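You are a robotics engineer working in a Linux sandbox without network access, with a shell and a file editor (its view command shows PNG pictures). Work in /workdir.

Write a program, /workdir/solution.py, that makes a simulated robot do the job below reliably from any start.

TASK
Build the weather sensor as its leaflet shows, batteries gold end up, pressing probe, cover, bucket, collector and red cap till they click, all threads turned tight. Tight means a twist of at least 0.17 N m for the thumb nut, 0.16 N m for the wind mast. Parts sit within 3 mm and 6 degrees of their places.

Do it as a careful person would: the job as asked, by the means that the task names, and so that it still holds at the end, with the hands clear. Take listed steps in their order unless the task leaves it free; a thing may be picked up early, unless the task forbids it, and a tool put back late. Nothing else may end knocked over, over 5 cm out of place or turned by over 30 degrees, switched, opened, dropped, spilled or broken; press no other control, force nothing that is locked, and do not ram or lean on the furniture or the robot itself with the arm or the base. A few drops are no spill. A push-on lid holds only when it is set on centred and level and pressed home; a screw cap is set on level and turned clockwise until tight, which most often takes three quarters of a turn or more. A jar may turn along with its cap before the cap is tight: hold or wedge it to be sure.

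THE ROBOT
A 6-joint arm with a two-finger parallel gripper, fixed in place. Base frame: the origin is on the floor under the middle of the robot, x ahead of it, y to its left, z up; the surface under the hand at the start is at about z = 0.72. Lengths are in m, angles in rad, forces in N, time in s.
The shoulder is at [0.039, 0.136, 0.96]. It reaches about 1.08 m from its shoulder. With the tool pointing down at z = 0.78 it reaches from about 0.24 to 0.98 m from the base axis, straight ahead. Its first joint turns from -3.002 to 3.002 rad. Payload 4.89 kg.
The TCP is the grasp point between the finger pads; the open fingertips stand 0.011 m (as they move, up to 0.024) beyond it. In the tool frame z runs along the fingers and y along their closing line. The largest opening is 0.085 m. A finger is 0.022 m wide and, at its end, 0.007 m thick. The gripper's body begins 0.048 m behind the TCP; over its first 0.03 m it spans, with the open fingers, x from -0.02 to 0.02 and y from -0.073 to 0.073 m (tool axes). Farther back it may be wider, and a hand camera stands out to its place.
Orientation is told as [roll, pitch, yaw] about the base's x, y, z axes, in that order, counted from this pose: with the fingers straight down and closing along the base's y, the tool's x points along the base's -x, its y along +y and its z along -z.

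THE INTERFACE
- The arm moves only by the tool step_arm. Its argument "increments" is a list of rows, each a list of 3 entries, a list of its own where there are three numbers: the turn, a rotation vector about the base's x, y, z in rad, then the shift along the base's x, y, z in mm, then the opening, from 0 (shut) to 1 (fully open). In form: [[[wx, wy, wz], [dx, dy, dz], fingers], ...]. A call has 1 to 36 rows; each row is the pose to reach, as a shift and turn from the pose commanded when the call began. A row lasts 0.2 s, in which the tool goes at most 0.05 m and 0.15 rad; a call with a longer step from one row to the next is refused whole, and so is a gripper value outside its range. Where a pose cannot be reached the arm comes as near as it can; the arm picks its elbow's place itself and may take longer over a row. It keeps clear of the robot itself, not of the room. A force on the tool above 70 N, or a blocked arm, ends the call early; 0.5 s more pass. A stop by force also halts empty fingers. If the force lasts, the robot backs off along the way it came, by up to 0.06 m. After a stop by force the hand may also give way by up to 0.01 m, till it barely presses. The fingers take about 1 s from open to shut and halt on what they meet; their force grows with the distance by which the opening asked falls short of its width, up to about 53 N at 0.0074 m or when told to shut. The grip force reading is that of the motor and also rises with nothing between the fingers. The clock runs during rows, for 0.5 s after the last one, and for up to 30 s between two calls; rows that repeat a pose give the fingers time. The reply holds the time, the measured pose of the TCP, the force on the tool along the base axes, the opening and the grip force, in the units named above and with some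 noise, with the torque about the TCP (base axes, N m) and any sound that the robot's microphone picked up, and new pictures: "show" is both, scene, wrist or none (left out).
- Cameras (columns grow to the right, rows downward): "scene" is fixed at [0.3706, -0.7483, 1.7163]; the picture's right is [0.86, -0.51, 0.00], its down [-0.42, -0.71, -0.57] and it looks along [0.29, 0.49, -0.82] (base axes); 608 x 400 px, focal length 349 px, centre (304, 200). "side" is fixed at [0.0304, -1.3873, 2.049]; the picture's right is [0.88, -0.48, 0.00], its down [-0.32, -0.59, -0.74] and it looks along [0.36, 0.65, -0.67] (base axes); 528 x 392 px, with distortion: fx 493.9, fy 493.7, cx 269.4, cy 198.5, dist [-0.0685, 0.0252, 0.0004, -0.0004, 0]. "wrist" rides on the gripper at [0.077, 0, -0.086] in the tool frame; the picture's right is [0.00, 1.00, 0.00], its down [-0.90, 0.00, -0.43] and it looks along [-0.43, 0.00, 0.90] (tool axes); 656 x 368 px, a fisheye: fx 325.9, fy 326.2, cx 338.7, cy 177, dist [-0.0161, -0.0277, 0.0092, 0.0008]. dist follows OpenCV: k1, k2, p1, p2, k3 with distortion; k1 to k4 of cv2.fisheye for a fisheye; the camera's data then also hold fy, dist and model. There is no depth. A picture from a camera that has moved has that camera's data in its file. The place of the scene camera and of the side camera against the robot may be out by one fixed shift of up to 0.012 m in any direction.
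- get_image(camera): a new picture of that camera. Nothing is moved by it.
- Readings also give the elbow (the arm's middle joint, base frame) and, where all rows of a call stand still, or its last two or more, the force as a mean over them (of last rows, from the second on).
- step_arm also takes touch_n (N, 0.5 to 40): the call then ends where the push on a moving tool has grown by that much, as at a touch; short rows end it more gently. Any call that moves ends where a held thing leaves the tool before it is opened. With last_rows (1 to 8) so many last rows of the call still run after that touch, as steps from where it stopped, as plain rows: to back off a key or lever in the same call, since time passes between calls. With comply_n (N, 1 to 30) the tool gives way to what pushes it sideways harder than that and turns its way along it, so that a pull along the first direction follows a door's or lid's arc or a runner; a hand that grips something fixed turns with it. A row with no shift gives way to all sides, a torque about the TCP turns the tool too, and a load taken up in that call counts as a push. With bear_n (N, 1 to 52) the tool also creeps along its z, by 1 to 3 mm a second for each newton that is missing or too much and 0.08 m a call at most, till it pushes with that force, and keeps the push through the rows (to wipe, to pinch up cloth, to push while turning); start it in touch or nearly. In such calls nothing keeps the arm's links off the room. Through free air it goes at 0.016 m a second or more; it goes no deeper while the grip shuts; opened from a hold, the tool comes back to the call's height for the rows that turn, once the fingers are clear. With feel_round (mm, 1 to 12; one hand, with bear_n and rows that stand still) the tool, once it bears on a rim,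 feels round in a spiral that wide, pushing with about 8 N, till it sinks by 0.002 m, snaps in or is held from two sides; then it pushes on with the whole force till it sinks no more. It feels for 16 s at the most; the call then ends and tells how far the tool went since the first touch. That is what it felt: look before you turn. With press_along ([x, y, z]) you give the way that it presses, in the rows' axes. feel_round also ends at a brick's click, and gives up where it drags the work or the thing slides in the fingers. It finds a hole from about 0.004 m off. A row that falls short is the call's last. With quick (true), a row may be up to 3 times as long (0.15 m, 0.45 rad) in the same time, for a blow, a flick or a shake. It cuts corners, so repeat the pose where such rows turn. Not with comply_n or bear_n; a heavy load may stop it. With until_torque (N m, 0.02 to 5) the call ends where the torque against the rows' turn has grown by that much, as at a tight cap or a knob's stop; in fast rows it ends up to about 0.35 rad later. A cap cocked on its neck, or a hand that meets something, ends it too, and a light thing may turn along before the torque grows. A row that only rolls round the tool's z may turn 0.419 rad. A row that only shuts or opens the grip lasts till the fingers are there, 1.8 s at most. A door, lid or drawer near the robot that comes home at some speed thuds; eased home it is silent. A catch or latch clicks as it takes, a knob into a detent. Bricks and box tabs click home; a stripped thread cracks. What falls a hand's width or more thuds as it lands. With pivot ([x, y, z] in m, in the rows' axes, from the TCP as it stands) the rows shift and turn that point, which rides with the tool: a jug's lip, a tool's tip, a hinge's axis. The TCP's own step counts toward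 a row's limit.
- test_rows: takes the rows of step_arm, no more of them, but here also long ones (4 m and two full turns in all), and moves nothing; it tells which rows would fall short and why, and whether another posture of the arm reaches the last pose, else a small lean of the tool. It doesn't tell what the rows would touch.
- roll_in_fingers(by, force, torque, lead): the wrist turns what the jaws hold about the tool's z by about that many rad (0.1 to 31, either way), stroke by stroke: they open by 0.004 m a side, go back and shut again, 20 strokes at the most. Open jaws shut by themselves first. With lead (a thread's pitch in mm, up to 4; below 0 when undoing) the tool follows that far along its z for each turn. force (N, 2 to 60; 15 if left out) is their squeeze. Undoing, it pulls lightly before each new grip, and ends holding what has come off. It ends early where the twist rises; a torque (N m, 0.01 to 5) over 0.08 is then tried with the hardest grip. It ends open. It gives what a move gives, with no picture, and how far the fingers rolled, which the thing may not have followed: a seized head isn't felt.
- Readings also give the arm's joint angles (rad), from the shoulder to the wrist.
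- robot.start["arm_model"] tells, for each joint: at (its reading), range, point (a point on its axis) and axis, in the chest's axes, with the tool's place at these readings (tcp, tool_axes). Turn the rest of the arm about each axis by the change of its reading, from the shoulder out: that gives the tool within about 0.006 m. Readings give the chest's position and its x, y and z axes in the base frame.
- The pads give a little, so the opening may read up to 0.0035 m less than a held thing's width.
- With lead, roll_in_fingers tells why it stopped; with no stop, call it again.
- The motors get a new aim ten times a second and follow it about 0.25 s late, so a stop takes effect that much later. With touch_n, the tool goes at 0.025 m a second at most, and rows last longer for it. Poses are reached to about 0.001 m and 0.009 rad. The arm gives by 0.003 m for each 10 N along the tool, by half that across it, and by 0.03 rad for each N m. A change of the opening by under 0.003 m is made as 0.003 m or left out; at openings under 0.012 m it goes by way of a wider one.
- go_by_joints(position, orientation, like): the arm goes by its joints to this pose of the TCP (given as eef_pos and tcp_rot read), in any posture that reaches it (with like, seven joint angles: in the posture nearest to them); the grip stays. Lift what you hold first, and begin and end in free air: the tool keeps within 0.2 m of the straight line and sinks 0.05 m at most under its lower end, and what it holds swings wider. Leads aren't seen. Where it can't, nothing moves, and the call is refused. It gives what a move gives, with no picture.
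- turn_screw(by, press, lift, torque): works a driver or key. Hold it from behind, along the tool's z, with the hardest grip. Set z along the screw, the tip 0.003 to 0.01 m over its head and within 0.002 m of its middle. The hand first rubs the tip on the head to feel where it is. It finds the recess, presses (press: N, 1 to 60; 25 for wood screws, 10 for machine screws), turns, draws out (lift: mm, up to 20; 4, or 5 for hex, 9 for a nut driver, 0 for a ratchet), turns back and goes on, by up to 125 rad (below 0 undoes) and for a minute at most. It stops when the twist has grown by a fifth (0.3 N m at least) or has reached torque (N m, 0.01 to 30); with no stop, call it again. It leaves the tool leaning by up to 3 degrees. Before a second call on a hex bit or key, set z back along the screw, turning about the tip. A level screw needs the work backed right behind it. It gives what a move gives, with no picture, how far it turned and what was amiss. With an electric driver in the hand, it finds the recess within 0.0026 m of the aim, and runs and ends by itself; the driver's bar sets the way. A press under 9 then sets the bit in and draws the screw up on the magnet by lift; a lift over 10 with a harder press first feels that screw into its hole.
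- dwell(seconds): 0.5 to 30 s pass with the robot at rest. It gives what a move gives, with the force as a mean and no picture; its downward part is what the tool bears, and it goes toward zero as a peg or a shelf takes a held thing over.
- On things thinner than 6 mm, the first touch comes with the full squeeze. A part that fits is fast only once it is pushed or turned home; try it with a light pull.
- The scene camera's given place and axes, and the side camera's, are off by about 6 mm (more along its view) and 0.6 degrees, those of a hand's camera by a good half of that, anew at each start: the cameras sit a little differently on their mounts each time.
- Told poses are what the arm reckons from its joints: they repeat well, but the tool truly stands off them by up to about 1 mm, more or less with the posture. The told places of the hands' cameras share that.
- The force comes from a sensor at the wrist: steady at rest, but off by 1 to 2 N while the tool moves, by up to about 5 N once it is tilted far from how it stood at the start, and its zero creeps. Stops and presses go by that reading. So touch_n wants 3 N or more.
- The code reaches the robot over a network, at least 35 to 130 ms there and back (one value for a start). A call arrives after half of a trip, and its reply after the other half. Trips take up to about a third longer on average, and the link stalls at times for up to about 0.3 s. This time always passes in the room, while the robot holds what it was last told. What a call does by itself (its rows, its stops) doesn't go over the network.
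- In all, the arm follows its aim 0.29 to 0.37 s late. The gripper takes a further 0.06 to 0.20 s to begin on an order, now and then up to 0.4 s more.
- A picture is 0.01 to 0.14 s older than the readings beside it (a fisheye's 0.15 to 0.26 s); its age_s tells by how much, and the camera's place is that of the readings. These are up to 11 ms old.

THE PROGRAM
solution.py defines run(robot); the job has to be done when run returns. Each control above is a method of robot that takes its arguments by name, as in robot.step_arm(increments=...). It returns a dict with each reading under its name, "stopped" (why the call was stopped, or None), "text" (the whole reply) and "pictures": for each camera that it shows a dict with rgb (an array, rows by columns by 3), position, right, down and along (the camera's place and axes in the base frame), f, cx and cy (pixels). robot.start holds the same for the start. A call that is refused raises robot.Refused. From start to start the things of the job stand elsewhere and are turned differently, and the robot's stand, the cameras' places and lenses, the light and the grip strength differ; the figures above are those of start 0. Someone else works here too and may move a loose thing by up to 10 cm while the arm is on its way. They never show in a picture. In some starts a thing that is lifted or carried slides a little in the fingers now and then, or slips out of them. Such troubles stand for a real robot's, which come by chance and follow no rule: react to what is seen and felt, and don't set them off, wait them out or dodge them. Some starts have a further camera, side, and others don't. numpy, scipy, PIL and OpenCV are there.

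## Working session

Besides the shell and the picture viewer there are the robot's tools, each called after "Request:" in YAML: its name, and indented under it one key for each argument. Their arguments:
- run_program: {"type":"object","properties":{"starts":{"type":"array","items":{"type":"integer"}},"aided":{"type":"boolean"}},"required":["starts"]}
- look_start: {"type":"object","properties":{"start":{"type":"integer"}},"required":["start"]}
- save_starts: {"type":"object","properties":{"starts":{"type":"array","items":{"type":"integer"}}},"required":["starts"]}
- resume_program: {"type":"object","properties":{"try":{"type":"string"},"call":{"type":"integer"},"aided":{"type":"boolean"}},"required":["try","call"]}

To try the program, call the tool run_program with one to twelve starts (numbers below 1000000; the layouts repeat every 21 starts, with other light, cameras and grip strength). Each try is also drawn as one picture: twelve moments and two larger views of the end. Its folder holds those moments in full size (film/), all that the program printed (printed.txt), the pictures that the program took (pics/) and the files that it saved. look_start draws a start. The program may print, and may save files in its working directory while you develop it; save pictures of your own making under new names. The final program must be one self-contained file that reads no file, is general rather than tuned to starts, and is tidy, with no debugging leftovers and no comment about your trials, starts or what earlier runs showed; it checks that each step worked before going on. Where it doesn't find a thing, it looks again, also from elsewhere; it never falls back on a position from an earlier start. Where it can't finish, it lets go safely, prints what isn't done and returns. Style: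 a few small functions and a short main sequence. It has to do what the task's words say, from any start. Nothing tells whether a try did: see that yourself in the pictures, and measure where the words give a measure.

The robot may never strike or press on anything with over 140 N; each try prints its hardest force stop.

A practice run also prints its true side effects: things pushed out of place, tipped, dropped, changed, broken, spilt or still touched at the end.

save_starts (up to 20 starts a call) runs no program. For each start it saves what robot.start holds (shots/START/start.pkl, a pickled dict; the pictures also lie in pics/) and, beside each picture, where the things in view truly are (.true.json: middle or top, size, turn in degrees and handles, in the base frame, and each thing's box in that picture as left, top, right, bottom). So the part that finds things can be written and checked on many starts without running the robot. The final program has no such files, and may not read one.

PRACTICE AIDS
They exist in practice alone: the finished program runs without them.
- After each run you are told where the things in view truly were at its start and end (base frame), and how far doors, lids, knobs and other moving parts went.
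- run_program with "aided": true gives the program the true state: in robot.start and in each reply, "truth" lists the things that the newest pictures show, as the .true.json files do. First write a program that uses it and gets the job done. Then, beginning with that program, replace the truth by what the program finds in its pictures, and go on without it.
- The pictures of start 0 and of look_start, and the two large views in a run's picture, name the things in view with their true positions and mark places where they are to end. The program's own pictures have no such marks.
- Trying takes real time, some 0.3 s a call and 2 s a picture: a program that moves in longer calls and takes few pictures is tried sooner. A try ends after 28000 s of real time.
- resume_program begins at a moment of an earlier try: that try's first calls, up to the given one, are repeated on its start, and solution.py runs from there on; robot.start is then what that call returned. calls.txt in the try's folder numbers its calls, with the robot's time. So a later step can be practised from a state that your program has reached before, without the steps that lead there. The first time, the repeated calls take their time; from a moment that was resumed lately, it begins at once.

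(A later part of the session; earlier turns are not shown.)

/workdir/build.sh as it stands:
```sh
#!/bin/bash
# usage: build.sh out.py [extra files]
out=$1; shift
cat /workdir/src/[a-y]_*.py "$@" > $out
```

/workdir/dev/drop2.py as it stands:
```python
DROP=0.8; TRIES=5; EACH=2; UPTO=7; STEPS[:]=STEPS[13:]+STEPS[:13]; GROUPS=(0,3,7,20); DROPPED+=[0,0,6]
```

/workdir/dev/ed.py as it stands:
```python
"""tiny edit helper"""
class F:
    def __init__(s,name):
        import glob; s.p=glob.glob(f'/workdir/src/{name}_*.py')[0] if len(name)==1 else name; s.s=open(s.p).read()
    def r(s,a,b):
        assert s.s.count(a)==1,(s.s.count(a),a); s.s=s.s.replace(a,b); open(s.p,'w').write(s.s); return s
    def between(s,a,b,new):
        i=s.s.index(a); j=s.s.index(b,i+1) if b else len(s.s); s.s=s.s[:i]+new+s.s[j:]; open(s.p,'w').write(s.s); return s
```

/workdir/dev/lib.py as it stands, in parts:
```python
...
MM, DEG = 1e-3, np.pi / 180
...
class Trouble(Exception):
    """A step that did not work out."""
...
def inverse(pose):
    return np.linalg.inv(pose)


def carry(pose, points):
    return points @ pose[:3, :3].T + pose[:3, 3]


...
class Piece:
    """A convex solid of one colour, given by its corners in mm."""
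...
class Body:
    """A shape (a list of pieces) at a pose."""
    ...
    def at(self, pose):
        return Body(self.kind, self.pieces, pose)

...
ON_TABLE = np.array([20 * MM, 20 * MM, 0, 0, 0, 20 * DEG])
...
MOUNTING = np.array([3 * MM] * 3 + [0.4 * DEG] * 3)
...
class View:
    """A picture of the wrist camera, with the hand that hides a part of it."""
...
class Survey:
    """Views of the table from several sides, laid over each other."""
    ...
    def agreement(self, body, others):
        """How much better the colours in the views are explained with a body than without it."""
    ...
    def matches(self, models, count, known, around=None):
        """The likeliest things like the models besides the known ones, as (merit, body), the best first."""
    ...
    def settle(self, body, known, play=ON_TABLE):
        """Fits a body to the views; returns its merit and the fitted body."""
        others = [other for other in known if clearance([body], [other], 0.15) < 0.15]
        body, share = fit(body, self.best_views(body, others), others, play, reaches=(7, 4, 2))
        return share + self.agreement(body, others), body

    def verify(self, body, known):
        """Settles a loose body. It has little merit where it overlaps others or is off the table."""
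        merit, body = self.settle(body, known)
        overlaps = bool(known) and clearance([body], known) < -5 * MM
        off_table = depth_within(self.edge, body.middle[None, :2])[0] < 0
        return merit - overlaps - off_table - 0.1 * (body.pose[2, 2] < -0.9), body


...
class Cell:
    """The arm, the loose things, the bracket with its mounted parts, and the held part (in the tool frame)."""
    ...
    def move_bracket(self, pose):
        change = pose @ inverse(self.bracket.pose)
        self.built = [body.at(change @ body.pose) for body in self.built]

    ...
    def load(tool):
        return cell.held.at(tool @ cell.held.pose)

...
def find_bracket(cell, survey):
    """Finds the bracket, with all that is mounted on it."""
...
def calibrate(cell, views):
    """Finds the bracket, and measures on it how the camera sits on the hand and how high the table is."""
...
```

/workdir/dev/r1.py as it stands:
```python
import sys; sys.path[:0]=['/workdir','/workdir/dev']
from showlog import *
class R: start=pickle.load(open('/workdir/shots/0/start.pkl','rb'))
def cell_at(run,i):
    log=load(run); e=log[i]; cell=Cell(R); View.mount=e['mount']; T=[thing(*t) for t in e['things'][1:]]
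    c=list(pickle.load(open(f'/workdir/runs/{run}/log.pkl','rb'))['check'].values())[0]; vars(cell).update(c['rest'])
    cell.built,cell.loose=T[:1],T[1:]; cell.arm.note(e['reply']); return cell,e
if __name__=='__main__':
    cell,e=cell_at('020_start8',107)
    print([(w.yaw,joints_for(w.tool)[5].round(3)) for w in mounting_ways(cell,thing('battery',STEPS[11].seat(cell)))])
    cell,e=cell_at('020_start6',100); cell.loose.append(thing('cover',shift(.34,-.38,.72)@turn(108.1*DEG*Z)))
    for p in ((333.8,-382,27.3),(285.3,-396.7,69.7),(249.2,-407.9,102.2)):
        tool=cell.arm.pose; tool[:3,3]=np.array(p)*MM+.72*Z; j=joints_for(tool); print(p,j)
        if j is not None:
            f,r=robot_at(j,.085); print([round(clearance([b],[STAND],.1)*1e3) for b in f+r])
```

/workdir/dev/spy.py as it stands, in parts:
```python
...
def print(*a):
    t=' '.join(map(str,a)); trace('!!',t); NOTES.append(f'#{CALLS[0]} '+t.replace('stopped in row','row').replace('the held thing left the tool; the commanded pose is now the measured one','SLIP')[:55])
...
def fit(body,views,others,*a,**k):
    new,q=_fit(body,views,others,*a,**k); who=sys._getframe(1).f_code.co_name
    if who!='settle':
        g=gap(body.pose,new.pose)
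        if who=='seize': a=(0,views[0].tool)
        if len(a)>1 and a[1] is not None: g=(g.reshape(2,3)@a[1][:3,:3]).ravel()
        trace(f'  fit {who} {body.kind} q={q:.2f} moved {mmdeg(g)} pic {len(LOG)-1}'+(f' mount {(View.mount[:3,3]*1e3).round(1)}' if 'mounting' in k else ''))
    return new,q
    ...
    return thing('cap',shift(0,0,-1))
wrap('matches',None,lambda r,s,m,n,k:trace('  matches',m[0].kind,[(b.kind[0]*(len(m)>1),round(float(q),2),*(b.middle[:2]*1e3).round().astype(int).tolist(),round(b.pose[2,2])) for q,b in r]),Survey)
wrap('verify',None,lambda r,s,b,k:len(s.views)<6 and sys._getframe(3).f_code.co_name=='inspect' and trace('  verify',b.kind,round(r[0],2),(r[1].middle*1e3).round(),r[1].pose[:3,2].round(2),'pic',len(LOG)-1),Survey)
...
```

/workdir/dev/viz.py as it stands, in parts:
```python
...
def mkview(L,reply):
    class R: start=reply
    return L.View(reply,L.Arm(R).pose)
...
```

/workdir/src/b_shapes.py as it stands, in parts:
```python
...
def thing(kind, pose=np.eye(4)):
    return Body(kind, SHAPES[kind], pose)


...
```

Request:
run_program:
  starts: [43,44,46,47,49,50,55,61]
  aided: true

```text
start 43: the program ran to its end; ended at 1156 s after 441 calls; force stops 0; side effects: none; picture: runs/022_start43/film.png
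truly, at the start (base frame, m): sensor bracket middle [0.675, -0.392, 0.791], turned -135.0 degrees; shield plate middle [0.649, -0.171, 0.728], turned -138.0 degrees; shield plate middle [1.029, -0.122, 0.728], turned 152.0 degrees; shield plate middle [0.94, 0.006, 0.728], turned -153.0 degrees; shield plate middle [0.794, -0.122, 0.728], turned 21.0 degrees; shield plate middle [0.873, -0.216, 0.728], turned 131.0 degrees; solar roof middle [0.964, -0.19, 0.727], turned -51.0 degrees; green battery middle [0.554, -0.286, 0.745], turned 164.0 degrees; green battery middle [0.743, -0.512, 0.745], turned -19.0 degrees; green battery middle [0.651, -0.684, 0.745], turned 161.0 degrees; wind vane middle [0.271, -0.658, 0.733], turned -90.0 degrees; cup rotor middle [0.342, -0.531, 0.742], turned -136.0 degrees; leaf guard middle [0.544, -0.758, 0.733], turned 131.0 degrees; temperature probe middle [0.669, -0.263, 0.728], turned -51.0 degrees; thumb nut middle [0.943, -0.315, 0.728], turned 140.0 degrees; thumb nut middle [0.67, -0.525, 0.728], turned -93.0 degrees
truly, at the end (base frame, m): sensor bracket middle [0.675, -0.392, 0.791], turned -135.0 degrees; shield plate middle [0.649, -0.171, 0.728], turned -138.0 degrees; shield plate middle [1.029, -0.122, 0.728], turned 152.0 degrees; shield plate middle [0.94, 0.006, 0.728], turned -153.0 degrees; shield plate middle [0.794, -0.122, 0.728], turned 21.0 degrees; shield plate middle [0.873, -0.216, 0.728], turned 131.0 degrees; solar roof middle [0.964, -0.19, 0.727], turned -51.0 degrees; green battery middle [0.554, -0.286, 0.745], turned 164.0 degrees; green battery middle [0.743, -0.512, 0.745], turned -19.0 degrees; green battery middle [0.651, -0.684, 0.745], turned 161.0 degrees; wind vane middle [0.271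, -0.658, 0.733], turned -90.0 degrees; cup rotor middle [0.342, -0.531, 0.742], turned -136.0 degrees; leaf guard middle [0.544, -0.758, 0.733], turned 131.0 degrees; temperature probe middle [0.669, -0.263, 0.728], turned -51.0 degrees; thumb nut middle [0.943, -0.315, 0.728], turned 140.0 degrees; thumb nut middle [0.67, -0.525, 0.728], turned -93.0 degrees
built 20/20; bucket; mast

start 44: the program ran to its end; ended at 1124 s after 436 calls; force stops 0; side effects: none; picture: runs/022_start44/film.png
truly, at the start (base frame, m): sensor bracket middle [0.655, -0.2, 0.791], turned -90.0 degrees; shield plate middle [0.533, -0.062, 0.728], turned -84.0 degrees; shield plate middle [0.487, 0.062, 0.728], turned 78.0 degrees; shield plate middle [0.486, 0.173, 0.728], turned -175.0 degrees; shield plate middle [0.732, 0.23, 0.728], turned 171.0 degrees; shield plate middle [0.62, 0.224, 0.728], turned 89.0 degrees; solar roof middle [0.675, 0.051, 0.727], turned 1.0 degrees; green battery middle [0.448, -0.32, 0.745], turned -44.0 degrees; green battery middle [0.477, -0.442, 0.745], turned -16.0 degrees; green battery middle [0.45, -0.205, 0.745], turned 179.0 degrees; wind vane middle [0.465, -0.629, 0.733], turned -96.0 degrees; cup rotor middle [0.574, -0.5, 0.742], turned -81.0 degrees; leaf guard middle [0.604, -0.652, 0.733], turned -135.0 degrees; temperature probe middle [0.575, 0.042, 0.728], turned 125.0 degrees; thumb nut middle [0.488, -0.221, 0.728], turned -92.0 degrees; thumb nut middle [0.785, -0.107, 0.728], turned 21.0 degrees
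truly, at the end (base frame, m): sensor bracket middle [0.655, -0.2, 0.791], turned -90.0 degrees; shield plate middle [0.533, -0.062, 0.728], turned -84.0 degrees; shield plate middle [0.487, 0.062, 0.728], turned 78.0 degrees; shield plate middle [0.486, 0.173, 0.728], turned -175.0 degrees; shield plate middle [0.732, 0.23, 0.728], turned 171.0 degrees; shield plate middle [0.62, 0.224, 0.728], turned 89.0 degrees; solar roof middle [0.675, 0.051, 0.727], turned 1.0 degrees; green battery middle [0.448, -0.32, 0.745], turned -44.0 degrees; green battery middle [0.477, -0.442, 0.745], turned -16.0 degrees; green battery middle [0.45, -0.205, 0.745], turned 179.0 degrees; wind vane middle [0.465, -0.629, 0.733], turned -96.0 degrees; cup rotor middle [0.574, -0.5, 0.742], turned -81.0 degrees; leaf guard middle [0.604, -0.652, 0.733], turned -135.0 degrees; temperature probe middle [0.575, 0.042, 0.728], turned 125.0 degrees; thumb nut middle [0.488, -0.221, 0.728], turned -92.0 degrees; thumb nut middle [0.785, -0.107, 0.728], turned 21.0 degrees
built 20/20; bucket; mast

start 46: the program ran to its end; ended at 1075 s after 433 calls; force stops 0; side effects: none; picture: runs/022_start46/film.png
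truly, at the start (base frame, m): sensor bracket middle [0.723, -0.07, 0.791], turned -90.0 degrees; shield plate middle [0.569, 0.129, 0.728], turned 161.0 degrees; shield plate middle [0.617, 0.363, 0.728], turned 93.0 degrees; shield plate middle [0.52, 0.385, 0.728], turned -15.0 degrees; shield plate middle [0.732, 0.439, 0.728], turned 50.0 degrees; shield plate middle [0.638, 0.252, 0.728], turned 167.0 degrees; solar roof middle [0.755, 0.257, 0.727], turned 91.0 degrees; green battery middle [0.827, 0.209, 0.745], turned -129.0 degrees; green battery middle [0.828, -0.188, 0.745], turned 124.0 degrees; green battery middle [0.588, -0.545, 0.745], turned -105.0 degrees; wind vane middle [0.525, -0.485, 0.733], turned -92.0 degrees; cup rotor middle [0.624, -0.379, 0.742], turned -106.0 degrees; leaf guard middle [0.792, -0.504, 0.733], turned 127.0 degrees; temperature probe middle [0.591, 0.053, 0.728], turned 41.0 degrees; thumb nut middle [0.833, -0.081, 0.728], turned -94.0 degrees; thumb nut middle [0.613, -0.258, 0.728], turned 37.0 degrees
truly, at the end (base frame, m): sensor bracket middle [0.723, -0.07, 0.791], turned -90.0 degrees; shield plate middle [0.569, 0.129, 0.728], turned 161.0 degrees; shield plate middle [0.617, 0.363, 0.728], turned 93.0 degrees; shield plate middle [0.52, 0.385, 0.728], turned -15.0 degrees; shield plate middle [0.732, 0.439, 0.728], turned 50.0 degrees; shield plate middle [0.638, 0.252, 0.728], turned 167.0 degrees; solar roof middle [0.755, 0.257, 0.727], turned 91.0 degrees; green battery middle [0.827, 0.209, 0.745], turned -129.0 degrees; green battery middle [0.828, -0.188, 0.745], turned 124.0 degrees; green battery middle [0.588, -0.545, 0.745], turned -105.0 degrees; wind vane middle [0.525, -0.485, 0.733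], turned -92.0 degrees; cup rotor middle [0.624, -0.379, 0.742], turned -106.0 degrees; leaf guard middle [0.792, -0.504, 0.733], turned 127.0 degrees; temperature probe middle [0.591, 0.053, 0.728], turned 41.0 degrees; thumb nut middle [0.833, -0.081, 0.728], turned -94.0 degrees; thumb nut middle [0.613, -0.258, 0.728], turned 37.0 degrees
built 20/20; bucket; mast

start 47: the program ran to its end; ended at 1031 s after 417 calls; force stops 0; side effects: none; picture: runs/022_start47/film.png
truly, at the start (base frame, m): sensor bracket middle [0.522, -0.387, 0.791], turned -137.0 degrees; shield plate middle [0.521, -0.204, 0.728], turned 26.0 degrees; shield plate middle [0.578, -0.074, 0.728], turned -140.0 degrees; shield plate middle [0.67, 0.023, 0.728], turned 30.0 degrees; shield plate middle [0.906, -0.054, 0.728], turned 138.0 degrees; shield plate middle [0.756, -0.03, 0.728], turned -123.0 degrees; solar roof middle [0.846, -0.222, 0.727], turned 109.0 degrees; green battery middle [0.326, -0.46, 0.745], turned -136.0 degrees; green battery middle [0.323, -0.365, 0.745], turned -65.0 degrees; green battery middle [0.451, -0.596, 0.745], turned 5.0 degrees; wind vane middle [0.104, -0.629, 0.733], turned -66.0 degrees; cup rotor middle [0.204, -0.552, 0.742], turned -124.0 degrees; leaf guard middle [0.277, -0.672, 0.733], turned 127.0 degrees; temperature probe middle [0.656, -0.193, 0.728], turned 111.0 degrees; thumb nut middle [0.722, -0.139, 0.728], turned -52.0 degrees; thumb nut middle [0.678, -0.109, 0.728], turned 104.0 degrees
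truly, at the end (base frame, m): sensor bracket middle [0.522, -0.387, 0.791], turned -137.0 degrees; shield plate middle [0.521, -0.204, 0.728], turned 26.0 degrees; shield plate middle [0.578, -0.074, 0.728], turned -140.0 degrees; shield plate middle [0.67, 0.023, 0.728], turned 30.0 degrees; shield plate middle [0.906, -0.054, 0.728], turned 138.0 degrees; shield plate middle [0.756, -0.03, 0.728], turned -123.0 degrees; solar roof middle [0.846, -0.222, 0.727], turned 109.0 degrees; green battery middle [0.326, -0.46, 0.745], turned -136.0 degrees; green battery middle [0.323, -0.365, 0.745], turned -65.0 degrees; green battery middle [0.451, -0.596, 0.745], turned 5.0 degrees; wind vane middle [0.104, -0.629, 0.733], turned -66.0 degrees; cup rotor middle [0.204, -0.552, 0.742], turned -124.0 degrees; leaf guard middle [0.277, -0.672, 0.733], turned 127.0 degrees; temperature probe middle [0.656, -0.193, 0.728], turned 111.0 degrees; thumb nut middle [0.722, -0.139, 0.728], turned -52.0 degrees; thumb nut middle [0.678, -0.109, 0.728], turned 104.0 degrees
built 20/20; bucket; mast

start 49: the program ran to its end; ended at 1082 s after 409 calls; force stops 0; side effects: none; picture: runs/022_start49/film.png
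truly, at the start (base frame, m): sensor bracket middle [0.742, -0.329, 0.791], turned -135.0 degrees; shield plate middle [0.936, -0.287, 0.728], turned -142.0 degrees; shield plate middle [0.729, -0.094, 0.728], turned -131.0 degrees; shield plate middle [0.953, 0.16, 0.728], turned 59.0 degrees; shield plate middle [0.834, -0.025, 0.728], turned -121.0 degrees; shield plate middle [1.096, 0.038, 0.728], turned 8.0 degrees; solar roof middle [0.948, -0.123, 0.727], turned 37.0 degrees; green battery middle [0.498, -0.263, 0.745], turned -162.0 degrees; green battery middle [0.541, -0.388, 0.745], turned 37.0 degrees; green battery middle [0.456, -0.615, 0.745], turned 91.0 degrees; wind vane middle [0.381, -0.415, 0.733], turned -142.0 degrees; cup rotor middle [0.522, -0.522, 0.742], turned 151.0 degrees; leaf guard middle [0.346, -0.611, 0.733], turned 43.0 degrees; temperature probe middle [0.641, -0.144, 0.728], turned 25.0 degrees; thumb nut middle [1.021, -0.011, 0.728], turned 101.0 degrees; thumb nut middle [0.692, -0.178, 0.728], turned -177.0 degrees
truly, at the end (base frame, m): sensor bracket middle [0.742, -0.329, 0.791], turned -135.0 degrees; shield plate middle [0.936, -0.287, 0.728], turned -142.0 degrees; shield plate middle [0.729, -0.094, 0.728], turned -131.0 degrees; shield plate middle [0.953, 0.16, 0.728], turned 59.0 degrees; shield plate middle [0.834, -0.025, 0.728], turned -121.0 degrees; shield plate middle [1.096, 0.038, 0.728], turned 8.0 degrees; solar roof middle [0.948, -0.123, 0.727], turned 37.0 degrees; green battery middle [0.498, -0.263, 0.745], turned -162.0 degrees; green battery middle [0.541, -0.388, 0.745], turned 37.0 degrees; green battery middle [0.456, -0.615, 0.745], turned 91.0 degrees; wind vane middle [0.381,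 -0.415, 0.733], turned -142.0 degrees; cup rotor middle [0.522, -0.522, 0.742], turned 151.0 degrees; leaf guard middle [0.346, -0.611, 0.733], turned 43.0 degrees; temperature probe middle [0.641, -0.144, 0.728], turned 25.0 degrees; thumb nut middle [1.021, -0.011, 0.728], turned 101.0 degrees; thumb nut middle [0.692, -0.178, 0.728], turned -177.0 degrees
built 20/20; bucket; mast

start 50: the program ran to its end; ended at 1170 s after 434 calls; force stops 0; side effects: none; picture: runs/022_start50/film.png
truly, at the start (base frame, m): sensor bracket middle [0.534, 0.251, 0.791], turned -45.0 degrees; shield plate middle [0.332, 0.242, 0.728], turned -57.0 degrees; shield plate middle [0.154, 0.311, 0.728], turned -13.0 degrees; shield plate middle [0.081, 0.434, 0.728], turned 0.0 degrees; shield plate middle [0.403, 0.623, 0.728], turned -165.0 degrees; shield plate middle [0.208, 0.518, 0.728], turned -169.0 degrees; solar roof middle [0.284, 0.421, 0.727], turned 102.0 degrees; green battery middle [0.643, 0.277, 0.745], turned -69.0 degrees; green battery middle [0.706, 0.312, 0.745], turned 72.0 degrees; green battery middle [0.606, 0.312, 0.745], turned -125.0 degrees; wind vane middle [0.766, -0.177, 0.733], turned -120.0 degrees; cup rotor middle [0.69, -0.042, 0.742], turned -50.0 degrees; leaf guard middle [0.943, -0.02, 0.733], turned -98.0 degrees; temperature probe middle [0.405, 0.095, 0.728], turned 117.0 degrees; thumb nut middle [0.555, 0.427, 0.728], turned 135.0 degrees; thumb nut middle [0.43, 0.178, 0.728], turned 162.0 degrees
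truly, at the end (base frame, m): sensor bracket middle [0.534, 0.251, 0.791], turned -45.0 degrees; shield plate middle [0.332, 0.242, 0.728], turned -57.0 degrees; shield plate middle [0.154, 0.311, 0.728], turned -13.0 degrees; shield plate middle [0.081, 0.434, 0.728], turned 0.0 degrees; shield plate middle [0.403, 0.623, 0.728], turned -165.0 degrees; shield plate middle [0.208, 0.518, 0.728], turned -169.0 degrees; solar roof middle [0.284, 0.421, 0.727], turned 102.0 degrees; green battery middle [0.643, 0.277, 0.745], turned -69.0 degrees; green battery middle [0.706, 0.312, 0.745], turned 72.0 degrees; green battery middle [0.606, 0.312, 0.745], turned -125.0 degrees; wind vane middle [0.766, -0.177, 0.733], turned -120.0 degrees; cup rotor middle [0.69, -0.042, 0.742], turned -50.0 degrees; leaf guard middle [0.943, -0.02, 0.733], turned -98.0 degrees; temperature probe middle [0.405, 0.095, 0.728], turned 117.0 degrees; thumb nut middle [0.555, 0.427, 0.728], turned 135.0 degrees; thumb nut middle [0.43, 0.178, 0.728], turned 162.0 degrees
built 20/20; bucket; mast

start 55: the program ran to its end; ended at 1098 s after 457 calls; force stops 0; side effects: none; picture: runs/022_start55/film.png
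truly, at the start (base frame, m): sensor bracket middle [0.705, -0.05, 0.791], turned -90.0 degrees; shield plate middle [0.51, 0.108, 0.728], turned -95.0 degrees; shield plate middle [0.488, 0.284, 0.728], turned 126.0 degrees; shield plate middle [0.597, 0.216, 0.728], turned -93.0 degrees; shield plate middle [0.846, 0.315, 0.728], turned -148.0 degrees; shield plate middle [0.612, 0.377, 0.728], turned -77.0 degrees; solar roof middle [0.705, 0.232, 0.727], turned -87.0 degrees; green battery middle [0.871, -0.063, 0.745], turned 22.0 degrees; green battery middle [0.809, -0.368, 0.745], turned -8.0 degrees; green battery middle [0.566, 0.009, 0.745], turned 94.0 degrees; wind vane middle [0.488, -0.408, 0.733], turned -77.0 degrees; cup rotor middle [0.901, -0.413, 0.742], turned -86.0 degrees; leaf guard middle [0.731, -0.552, 0.733], turned -115.0 degrees; temperature probe middle [0.566, -0.368, 0.728], turned 45.0 degrees; thumb nut middle [0.748, 0.386, 0.728], turned 164.0 degrees; thumb nut middle [0.61, 0.033, 0.728], turned -152.0 degrees
truly, at the end (base frame, m): sensor bracket middle [0.705, -0.05, 0.791], turned -90.0 degrees; shield plate middle [0.51, 0.108, 0.728], turned -95.0 degrees; shield plate middle [0.488, 0.284, 0.728], turned 126.0 degrees; shield plate middle [0.597, 0.216, 0.728], turned -93.0 degrees; shield plate middle [0.846, 0.315, 0.728], turned -148.0 degrees; shield plate middle [0.612, 0.377, 0.728], turned -77.0 degrees; solar roof middle [0.705, 0.232, 0.727], turned -87.0 degrees; green battery middle [0.871, -0.063, 0.745], turned 22.0 degrees; green battery middle [0.809, -0.368, 0.745], turned -8.0 degrees; green battery middle [0.566, 0.009, 0.745], turned 94.0 degrees; wind vane middle [0.488, -0.408, 0.733],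 turned -77.0 degrees; cup rotor middle [0.901, -0.413, 0.742], turned -86.0 degrees; leaf guard middle [0.731, -0.552, 0.733], turned -115.0 degrees; temperature probe middle [0.566, -0.368, 0.728], turned 45.0 degrees; thumb nut middle [0.748, 0.386, 0.728], turned 164.0 degrees; thumb nut middle [0.61, 0.033, 0.728], turned -152.0 degrees
built 20/20; collector; mast

start 61: the program ran to its end; ended at 1063 s after 429 calls; force stops 0; side effects: none; picture: runs/022_start61/film.png
truly, at the start (base frame, m): sensor bracket middle [0.534, 0.251, 0.791], turned -45.0 degrees; shield plate middle [0.377, 0.208, 0.728], turned -24.0 degrees; shield plate middle [0.198, 0.357, 0.728], turned -29.0 degrees; shield plate middle [0.059, 0.421, 0.728], turned -89.0 degrees; shield plate middle [0.281, 0.646, 0.728], turned -167.0 degrees; shield plate middle [0.335, 0.497, 0.728], turned 48.0 degrees; solar roof middle [0.569, 0.364, 0.727], turned -49.0 degrees; green battery middle [0.714, 0.254, 0.745], turned 78.0 degrees; green battery middle [0.685, 0.08, 0.745], turned -150.0 degrees; green battery middle [0.852, -0.042, 0.745], turned 123.0 degrees; wind vane middle [0.677, -0.155, 0.733], turned -38.0 degrees; cup rotor middle [0.69, -0.033, 0.742], turned -46.0 degrees; leaf guard middle [0.951, -0.01, 0.733], turned -35.0 degrees; temperature probe middle [0.425, 0.108, 0.728], turned 103.0 degrees; thumb nut middle [0.161, 0.563, 0.728], turned -97.0 degrees; thumb nut middle [0.441, 0.5, 0.728], turned -20.0 degrees
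truly, at the end (base frame, m): sensor bracket middle [0.534, 0.251, 0.791], turned -45.0 degrees; shield plate middle [0.377, 0.208, 0.728], turned -24.0 degrees; shield plate middle [0.198, 0.357, 0.728], turned -29.0 degrees; shield plate middle [0.059, 0.421, 0.728], turned -89.0 degrees; shield plate middle [0.281, 0.646, 0.728], turned -167.0 degrees; shield plate middle [0.335, 0.497, 0.728], turned 48.0 degrees; solar roof middle [0.569, 0.364, 0.727], turned -49.0 degrees; green battery middle [0.714, 0.254, 0.745], turned 78.0 degrees; green battery middle [0.685, 0.08, 0.745], turned -150.0 degrees; green battery middle [0.852, -0.042, 0.745], turned 123.0 degrees; wind vane middle [0.677, -0.155, 0.733], turned -38.0 degrees; cup rotor middle [0.69, -0.033, 0.742], turned -46.0 degrees; leaf guard middle [0.951, -0.01, 0.733], turned -35.0 degrees; temperature probe middle [0.425, 0.108, 0.728], turned 103.0 degrees; thumb nut middle [0.161, 0.563, 0.728], turned -97.0 degrees; thumb nut middle [0.441, 0.5, 0.728], turned -20.0 degrees
built 20/20; bucket; mast
```

```bash
cd /workdir; grep -v matches runs/022_start44/trace.txt | cut -c1-200 | head -30; grep -h '^!!' runs/022_*/trace.txt | sort | uniq -c
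```

```text
  #1 run<run  t=2 (521.0,116.3,379.5) F=[0.0, 0.2, -0.3] Tz=0.0 w=85.2 g=0
  fit calibrate bracket q=0.89 moved [2.5, 6.1, 2.0, 0.0, 0.0, 0.5] pic 26 mount [ 75.2   2.2 -81.5]
== 0 bucket at call 56 real 331s cpu 74s rss 458
!! bucket: <lambda>() takes 5 positional arguments but 6 were given
Traceback (most recent call last):
  File "solution.py", line 1737, in complete
    return recover(cell, steps) if attempt else mount(cell, steps[0])
                                                ~~~~~^^^^^^^^^^^^^^^^
  File "solution.py", line 1815, in wrapped
    r=f(*a,**k)
  File "solution.py", line 1815, in wrapped
    r=f(*a,**k)
  File "solution.py", line 1674, in mount
    twist = fetch(cell, thing(step.kind, step.seat(cell)))
  File "solution.py", line 1476, in fetch
    part = inspect(cell, part)
  File "solution.py", line 1815, in wrapped
    r=f(*a,**k)
  File "solution.py", line 1341, in inspect
  File "solution.py", line 1816, in wrapped
    if after: after(r,*a,**k)
              ~~~~~^^^^^^^^^^
TypeError: <lambda>() takes 5 positional arguments but 6 were given

  #66 let_go<complete  t=165 (561.9,-75.7,147.1) F=[-0.9, 0.0, 0.2] Tz=0.05 w=85.2 g=0
== 0 bucket at call 103 real 637s cpu 140s rss 458
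!! bucket: <lambda>() takes 5 positional arguments but 6 were given
Traceback (most recent call last):
  File "solution.py", line 1737, in complete
     33 !! bucket: <lambda>() takes 5 positional arguments but 6 were given
```

```bash
cd /workdir; sed -i "s/lambda r,s,m,n,k:trace('  matches'/lambda r,s,m,n,k,*a:trace('  matches'/" dev/spy.py; grep -H -B3 -A4 'bracket is not to be seen' runs/022_*/trace.txt | cut -c10-230
```

```text
start47/trace.txt-  #1 run<run  t=1 (333.0,-471.6,379.8) F=[0.2, 0.0, -0.4] Tz=0.0 w=85.2 g=0
start47/trace.txt-  matches bracket [('', 0.95, 530, -378, 1), ('', 0.71, 824, -625, 1), ('', 0.69, 687, -680, 1), ('', 0.68, 759, -664, 1), ('', 0.66, 585, -843, 1), ('', 0.62, 617, -644, 1)]
start47/trace.txt:!! bucket: the bracket is not to be seen
start47/trace.txt-  #36 let_go<complete  t=70 (60.1,700.5,429.7) F=[0.1, -1.5, -0.6] Tz=0.0 w=85.2 g=0
start47/trace.txt-  matches bracket [('', 0.94, 530, -377, 1), ('', 0.71, 662, -705, 1), ('', 0.69, 606, -821, 1), ('', 0.68, 787, -649, 1), ('', 0.63, 843, -594, 1), ('', 0.59, 650, -613, 1)]
start47/trace.txt:!! bucket: the bracket is not to be seen
start47/trace.txt-  #73 let_go<complete  t=139 (-39.5,693.2,429.9) F=[0.6, -0.4, -0.2] Tz=0.0 w=85.2 g=0
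start47/trace.txt-  matches bracket [('', 0.96, 530, -378, 1)]
start47/trace.txt-  matches leaflet [('', 1.19, 641, -668, 1)]
start47/trace.txt-  fit calibrate bracket q=0.84 moved [6.8, 5.1, 1.9, 0.0, 0.0, -1.0] pic 60 mount [ 77.8  -0.8 -93.8]
```

```bash
cd /workdir; for f in runs/0{19,2*}_*/trace.txt; do echo $(echo $f | cut -d/ -f2 | sed 's/_start/:/') $(grep -m1 'matches bracket' $f | grep -oP "\('', \K[-0-9.]+" | head -2) $(grep -m1 'fit calibrate' $f | grep -oP 'q=\S+|mount.*' | tr -s ' '); done | paste - - ; grep -h 'matches bracket' runs/0{19,2*}_*/trace.txt | grep -oP "\[\('', \K[-0-9.]+" | sort -n | head -20 | xargs
```

```text
019:1 1.5 q=0.86 mount [ 77.6 1.2 -87.4]	019:10 1.45 q=0.84 mount [ 76.5 1.4 -89.7]
019:12 1.46 q=0.85 mount [ 81.4 0.6 -87.9]	019:13 1.36 q=0.78 mount [ 77.5 0.3 -85.2]
019:14 1.28 q=0.88 mount [ 74.9 0.8 -89.9]	019:15 1.25 q=0.88 mount [ 76.2 0.4 -88.6]
019:16 1.09 q=0.80 mount [ 74.1 5.4 -83.2]	019:17 1.12 q=0.87 mount [ 76.5 -1.7 -84.7]
019:3 0.99 q=0.84 mount [ 73. -1.1 -77.1]	019:7 1.19 q=0.86 mount [ 74. 0.2 -85. ]
020:0 1.61 q=0.88 mount [ 78.9 1.4 -88.2]	020:11 1.44 q=0.86 mount [ 75.6 0. -86. ]
020:18 1.11 q=0.86 mount [ 74.6 -1.2 -82.9]	020:2 1.1 q=0.82 mount [ 73.2 0. -82.1]
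020:20 1.34 q=0.86 mount [ 77.3 2.9 -89.4]	020:4 1.3 q=0.86 mount [ 76.9 -1.8 -83.4]
020:5 1.53 q=0.83 mount [ 77.2 -1. -89.3]	020:6 1.43 q=0.88 mount [ 78.8 -2.8 -85.4]
020:8 1.22 q=0.87 mount [ 73.4 -0.2 -81.5]	020:9 1.46 q=0.86 mount [ 76.8 1.7 -86. ]
021:25 1.53 q=0.84 mount [ 74.7 0.1 -87. ]	021:27 1.01 q=0.80 mount [ 71.3 -0.7 -81.5]
021:29 1.01 q=0.87 mount [ 80.9 0.9 -90.6]	021:32 1.21 q=0.86 mount [ 78.1 -0.6 -88.1]
021:35 1.04 q=0.85 mount [ 75.9 -4.2 -87.6]	021:39 1.08 q=0.83 mount [ 73.7 0.5 -82.7]
021:40 1.17 q=0.86 mount [ 78.9 0.4 -89.5]	021:41 1.09 q=0.84 mount [ 80.4 -6.4 -90.7]
022:43 1.66 q=0.86 mount [ 78.6 -2.8 -86.4]	022:44 1.17 q=0.89 mount [ 75.2 2.2 -81.5]
022:46 1.24 q=0.88 mount [ 76. 1.3 -85.6]	022:47 0.95 0.71 q=0.84 mount [ 77.8 -0.8 -93.8]
022:49 1.04 q=0.85 mount [ 74.9 1.4 -80.8]	022:50 1.2 q=0.85 mount [ 78.7 -0.6 -92.9]
022:55 1.02 q=0.77 mount [ 74.1 -0.6 -78.7]	022:61 0.98 q=0.80 mount [ 75.5 3.5 -86.4]
0.83 0.83 0.87 0.87 0.87 0.88 0.88 0.88 0.88 0.89 0.9 0.91 0.91 0.92 0.93 0.93 0.94 0.94 0.94 0.94
```

```bash
cd /workdir; grep -H 'matches bracket' runs/0{19,2*}_*/trace.txt | grep -P "\[\('', 0\.(8|9[0-4])" | cut -c6-130 | awk '{print $1}' | uniq -c; cat > dev/b1.py <<'E'
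from r1 import *
for run in sys.argv[1:]:
    log=load(run); E=[e for e in log[:18]]; View.mount=m0=E[0]['mount']; V=[viz.mkview(L,e['reply']) for e in E]
    S=Survey(V,.72); M=S.matches([thing('bracket')],3,[]); out=[]
    for q,b in M[:3]:
        View.mount=m0; q1,b1=S.settle(b,[],ON_TABLE+np.r_[0,0,8*MM,0,0,0])
        b2,s2=fit(b,V,[],ON_TABLE+np.r_[0,0,3*MM,0,0,0],mounting=MOUNTING); q2=s2+S.agreement(b2,[])
        out.append(np.round([q,q1,s2,q2],2).tolist())
    print(run,out,flush=True)
E
cd dev; python b1.py 022_start47 022_start61 022_start55 & python b1.py 021_start27 021_start29 019_start3; wait
```

```text
      2 019_start13/trace.txt:
      2 020_start2/trace.txt:
      6 021_start25/trace.txt:
      2 021_start27/trace.txt:
      2 021_start29/trace.txt:
      1 021_start35/trace.txt:
      1 021_start39/trace.txt:
      1 021_start40/trace.txt:
      1 021_start41/trace.txt:
      1 022_start47/trace.txt:
022_start47 [[0.95, 1.36, 0.84, 1.63], [0.71, 0.75, 0.22, 0.78], [0.69, 0.7, 0.14, 0.72]]
021_start27 [[0.99, 1.01, 0.83, 1.62], [0.66, 0.68, 0.08, 0.69], [0.62, 0.62, 0.1, 0.63]]
022_start61 [[1.02, 1.03, 0.82, 1.63], [0.69, 0.75, 0.36, 0.99], [0.66, 0.69, 0.19, 0.76]]
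021_start29 [[0.97, 1.09, 0.91, 1.71], [0.7, 0.71, 0.1, 0.71], [0.64, 0.65, 0.09, 0.65]]
022_start55 [[1.01, 1.29, 0.77, 1.56], [0.69, 0.69, 0.16, 0.75], [0.63, 0.62, 0.09, 0.65]]
019_start3 [[0.97, 1.13, 0.85, 1.65], [0.72, 0.73, 0.13, 0.74], [0.68, 0.68, 0.16, 0.7]]
```

```bash
cd /workdir; PYTHONPATH=dev python - <<'E'
from ed import *
g=F('g')
g.between("def find_bracket(","def calibrate(",'''def find_bracket(cell, survey, mounting=0 * MOUNTING):
    """Finds the bracket, with all that is mounted on it."""
    model, mount = thing('bracket'), View.mount
    if cell.built:
        back = inverse(cell.bracket.pose)
        model = Body('bracket', [Piece(piece.colour, carry(back, corners) / MM) for body in cell.built
                                 for piece, corners in zip(body.pieces, body.corners)], np.eye(4))
    matches = survey.matches([model], 1, []) + [survey.verify(model.at(old.pose), []) for old in cell.built[:1]]
    for _, lead in sorted(matches, key=merit_of, reverse=True):
        bracket, share = fit(lead, survey.views, [], mounting=mounting)
        if share + survey.agreement(bracket, []) > 1.15:
            cell.built = cell.built or [model]
            return cell.move_bracket(bracket.pose)
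        View.mount = mount
    raise Trouble('the bracket is not to be seen')


''').r("""    find_bracket(cell, survey)
    cell.loose = [body for _, body in survey.matches([thing('leaflet')]""","""    find_bracket(cell, survey, MOUNTING)
    cell.loose = [body for _, body in survey.matches([thing('leaflet')]""")
E
./build.sh dev/lib.py; cat > dev/b2.py <<'E'
from r1 import *
import time
_fit=L.fit
for run in sys.argv[1:]:
    log=load(run); C=pickle.load(open(f'/workdir/runs/{run}/log.pkl','rb'))['check']; rest=list(C.values())[0]['rest']
    high=[abs(e['reply']['eef_pos'][2]-1.1)<.006 and e['tag'].startswith('look<tour') for e in log]; groups=[[i for i,_ in g] for k,g in groupby(enumerate(high),key=lambda x:x[1]) if k]
    groups=[g for g in groups if len(g)>10]; out=[]
    for g in groups[:1]+groups[1:][::-4][:4]:
        cell=Cell(R); View.mount=log[g[0]]['mount']; V=[viz.mkview(L,log[i]['reply']) for i in g]; first=g[0]==0
        if not first:
            n=len(min((c for k,c in C.items() if k>log[g[0]]['call']-60),key=lambda c:len(c['built']),default=list(C.values())[-1])['built'])
            c=[c for k,c in C.items() if k<=log[g[0]]['call']][-1]; cell.built=[thing(*t) for t in c['built'] if t[1][2,3]>0]
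        S=Survey(V,.72,None if first else rest['edge']); got=[]
        def fit(b,v,o,*a,**k):
            r=_fit(b,v,o,*a,**k)
            if 'mounting' in k: got.append(round(float(r[1]+S.agreement(r[0],[])),2))
            return r
        L.fit=fit; t=time.time()
        with suppress(Trouble): find_bracket(cell,S,MOUNTING*first)
        out.append((len(cell.built),got,round(time.time()-t)))
    print(run,out,flush=True)
E
cd dev; python b2.py 022_start47 021_start25 021_start27 019_start13 & python b2.py 021_start29 020_start2 021_start39 022_start55; wait
```

```text
022_start47 [(1, [1.63], 8), (1, [1.59], 4), (1, [1.63], 4)]
021_start29 [(1, [1.7], 4), (18, [1.5], 82), (15, [1.56], 12), (13, [1.62], 11), (9, [1.69], 10)]
021_start25 [(1, [1.69], 4), (19, [1.5], 93), (16, [1.59], 23), (11, [1.63], 11), (6, [1.63], 8)]
020_start2 [(1, [1.58], 4), (17, [1.56], 94), (4, [1.57], 8)]
021_start27 [(1, [1.59], 4), (17, [1.38], 109), (16, [1.41], 25), (13, [1.52], 10), (6, [1.56], 6)]
021_start39 [(1, [1.63], 5), (17, [1.29], 61), (15, [1.31], 14), (14, [1.53], 37), (8, [1.57], 9)]
022_start55 [(1, [1.55], 5), (2, [1.5], 5), (2, [1.5], 5)]
019_start13 [(1, [1.6], 3), (17, [1.53], 67)]
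```

```bash
cd /workdir; ./build.sh solution.py dev/spy.py dev/drop2.py; python -c "import ast;ast.parse(open('solution.py').read())"; grep -n "wrap(" dev/spy.py | cut -c1-130; rm -rf runs/022_*/pics runs/022_*/views.pkl; df -h . | tail -1
```

```text
55:def wrap(name,before=None,after=None,space=None):
74:wrap('mount',lambda cell,step:checkpoint(cell,STEPS.index(step)))
76:wrap('mount',lambda cell,step:SEATS and look_on_seat(cell,step),lambda r,cell,step:SEATS and look_on_seat(cell,step))
77:wrap('resume',lambda cell,step,part:trace(' resume',step.kind))
78:wrap('propped',None,lambda r,s,m,a,k:trace('  propped',m.kind,round(r[0],2),r[1] and show(r[1].pose),'pic',len(LOG)-1),Survey)
79:wrap('seek',lambda cell,kind,spots:trace(' seek',kind),lambda r,cell,kind,spots:trace(' sought',r and show(r.pose)))
80:wrap('inspect',None,lambda r,cell,part:trace('  inspected',r.kind,(r.middle*1e3).round().tolist(),r.pose[:3,2].round(2).tolist(
81:wrap('let_go',lambda cell:sys.exc_info()[0] not in(Trouble,None) and trace(traceback.format_exc()))
99:wrap('matches',None,lambda r,s,m,n,k,*a:trace('  matches',m[0].kind,[(b.kind[0]*(len(m)>1),round(float(q),2),*(b.middle[:2]*1e3
100:wrap('verify',None,lambda r,s,b,k:len(s.views)<6 and sys._getframe(3).f_code.co_name=='inspect' and trace('  verify',b.kind,ro
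101:wrap('end_mark',None,lambda r,v,b,o:b.kind in END_MARKS and trace('   hollow',round(float(r),2)))
102:wrap('low_route',None,lambda r,cell,g:trace('  low_route',r and (len(r),[round((p[2,3]-.72)*1e3) for p in r[::2]])))
103:wrap('clearing_plan',None,lambda r,cell,part:trace(' clearing',r and r[0].kind))
104:wrap('drag',lambda cell,part,tool,move:trace(' drag',part.kind,show(tool),(move[:2,3]*1e3).round()))
105:wrap('set_down',lambda cell,placed:trace('  set_down',placed.kind,show(placed.pose)))
106:wrap('look_on_seat',None,lambda r,cell,step:trace('  on_seat',step.kind,round(r[0],2),mmdeg(gap(step.seat(cell),r[1].pose)),'p
107:wrap('seize',lambda cell,part,g:trace(f' pick {part.kind} r={length(part.middle[:2]-SHOULDER[:2]):.3f} up={part.pose[2,2]:.0f}
108:wrap('slide_home',None,lambda r,cell,step,seat:trace('   foot',r,mmdeg(gap(seat,cell.arm.pose@cell.held.pose))))
/dev/vda        252G  9.8G   72G  13% /
```

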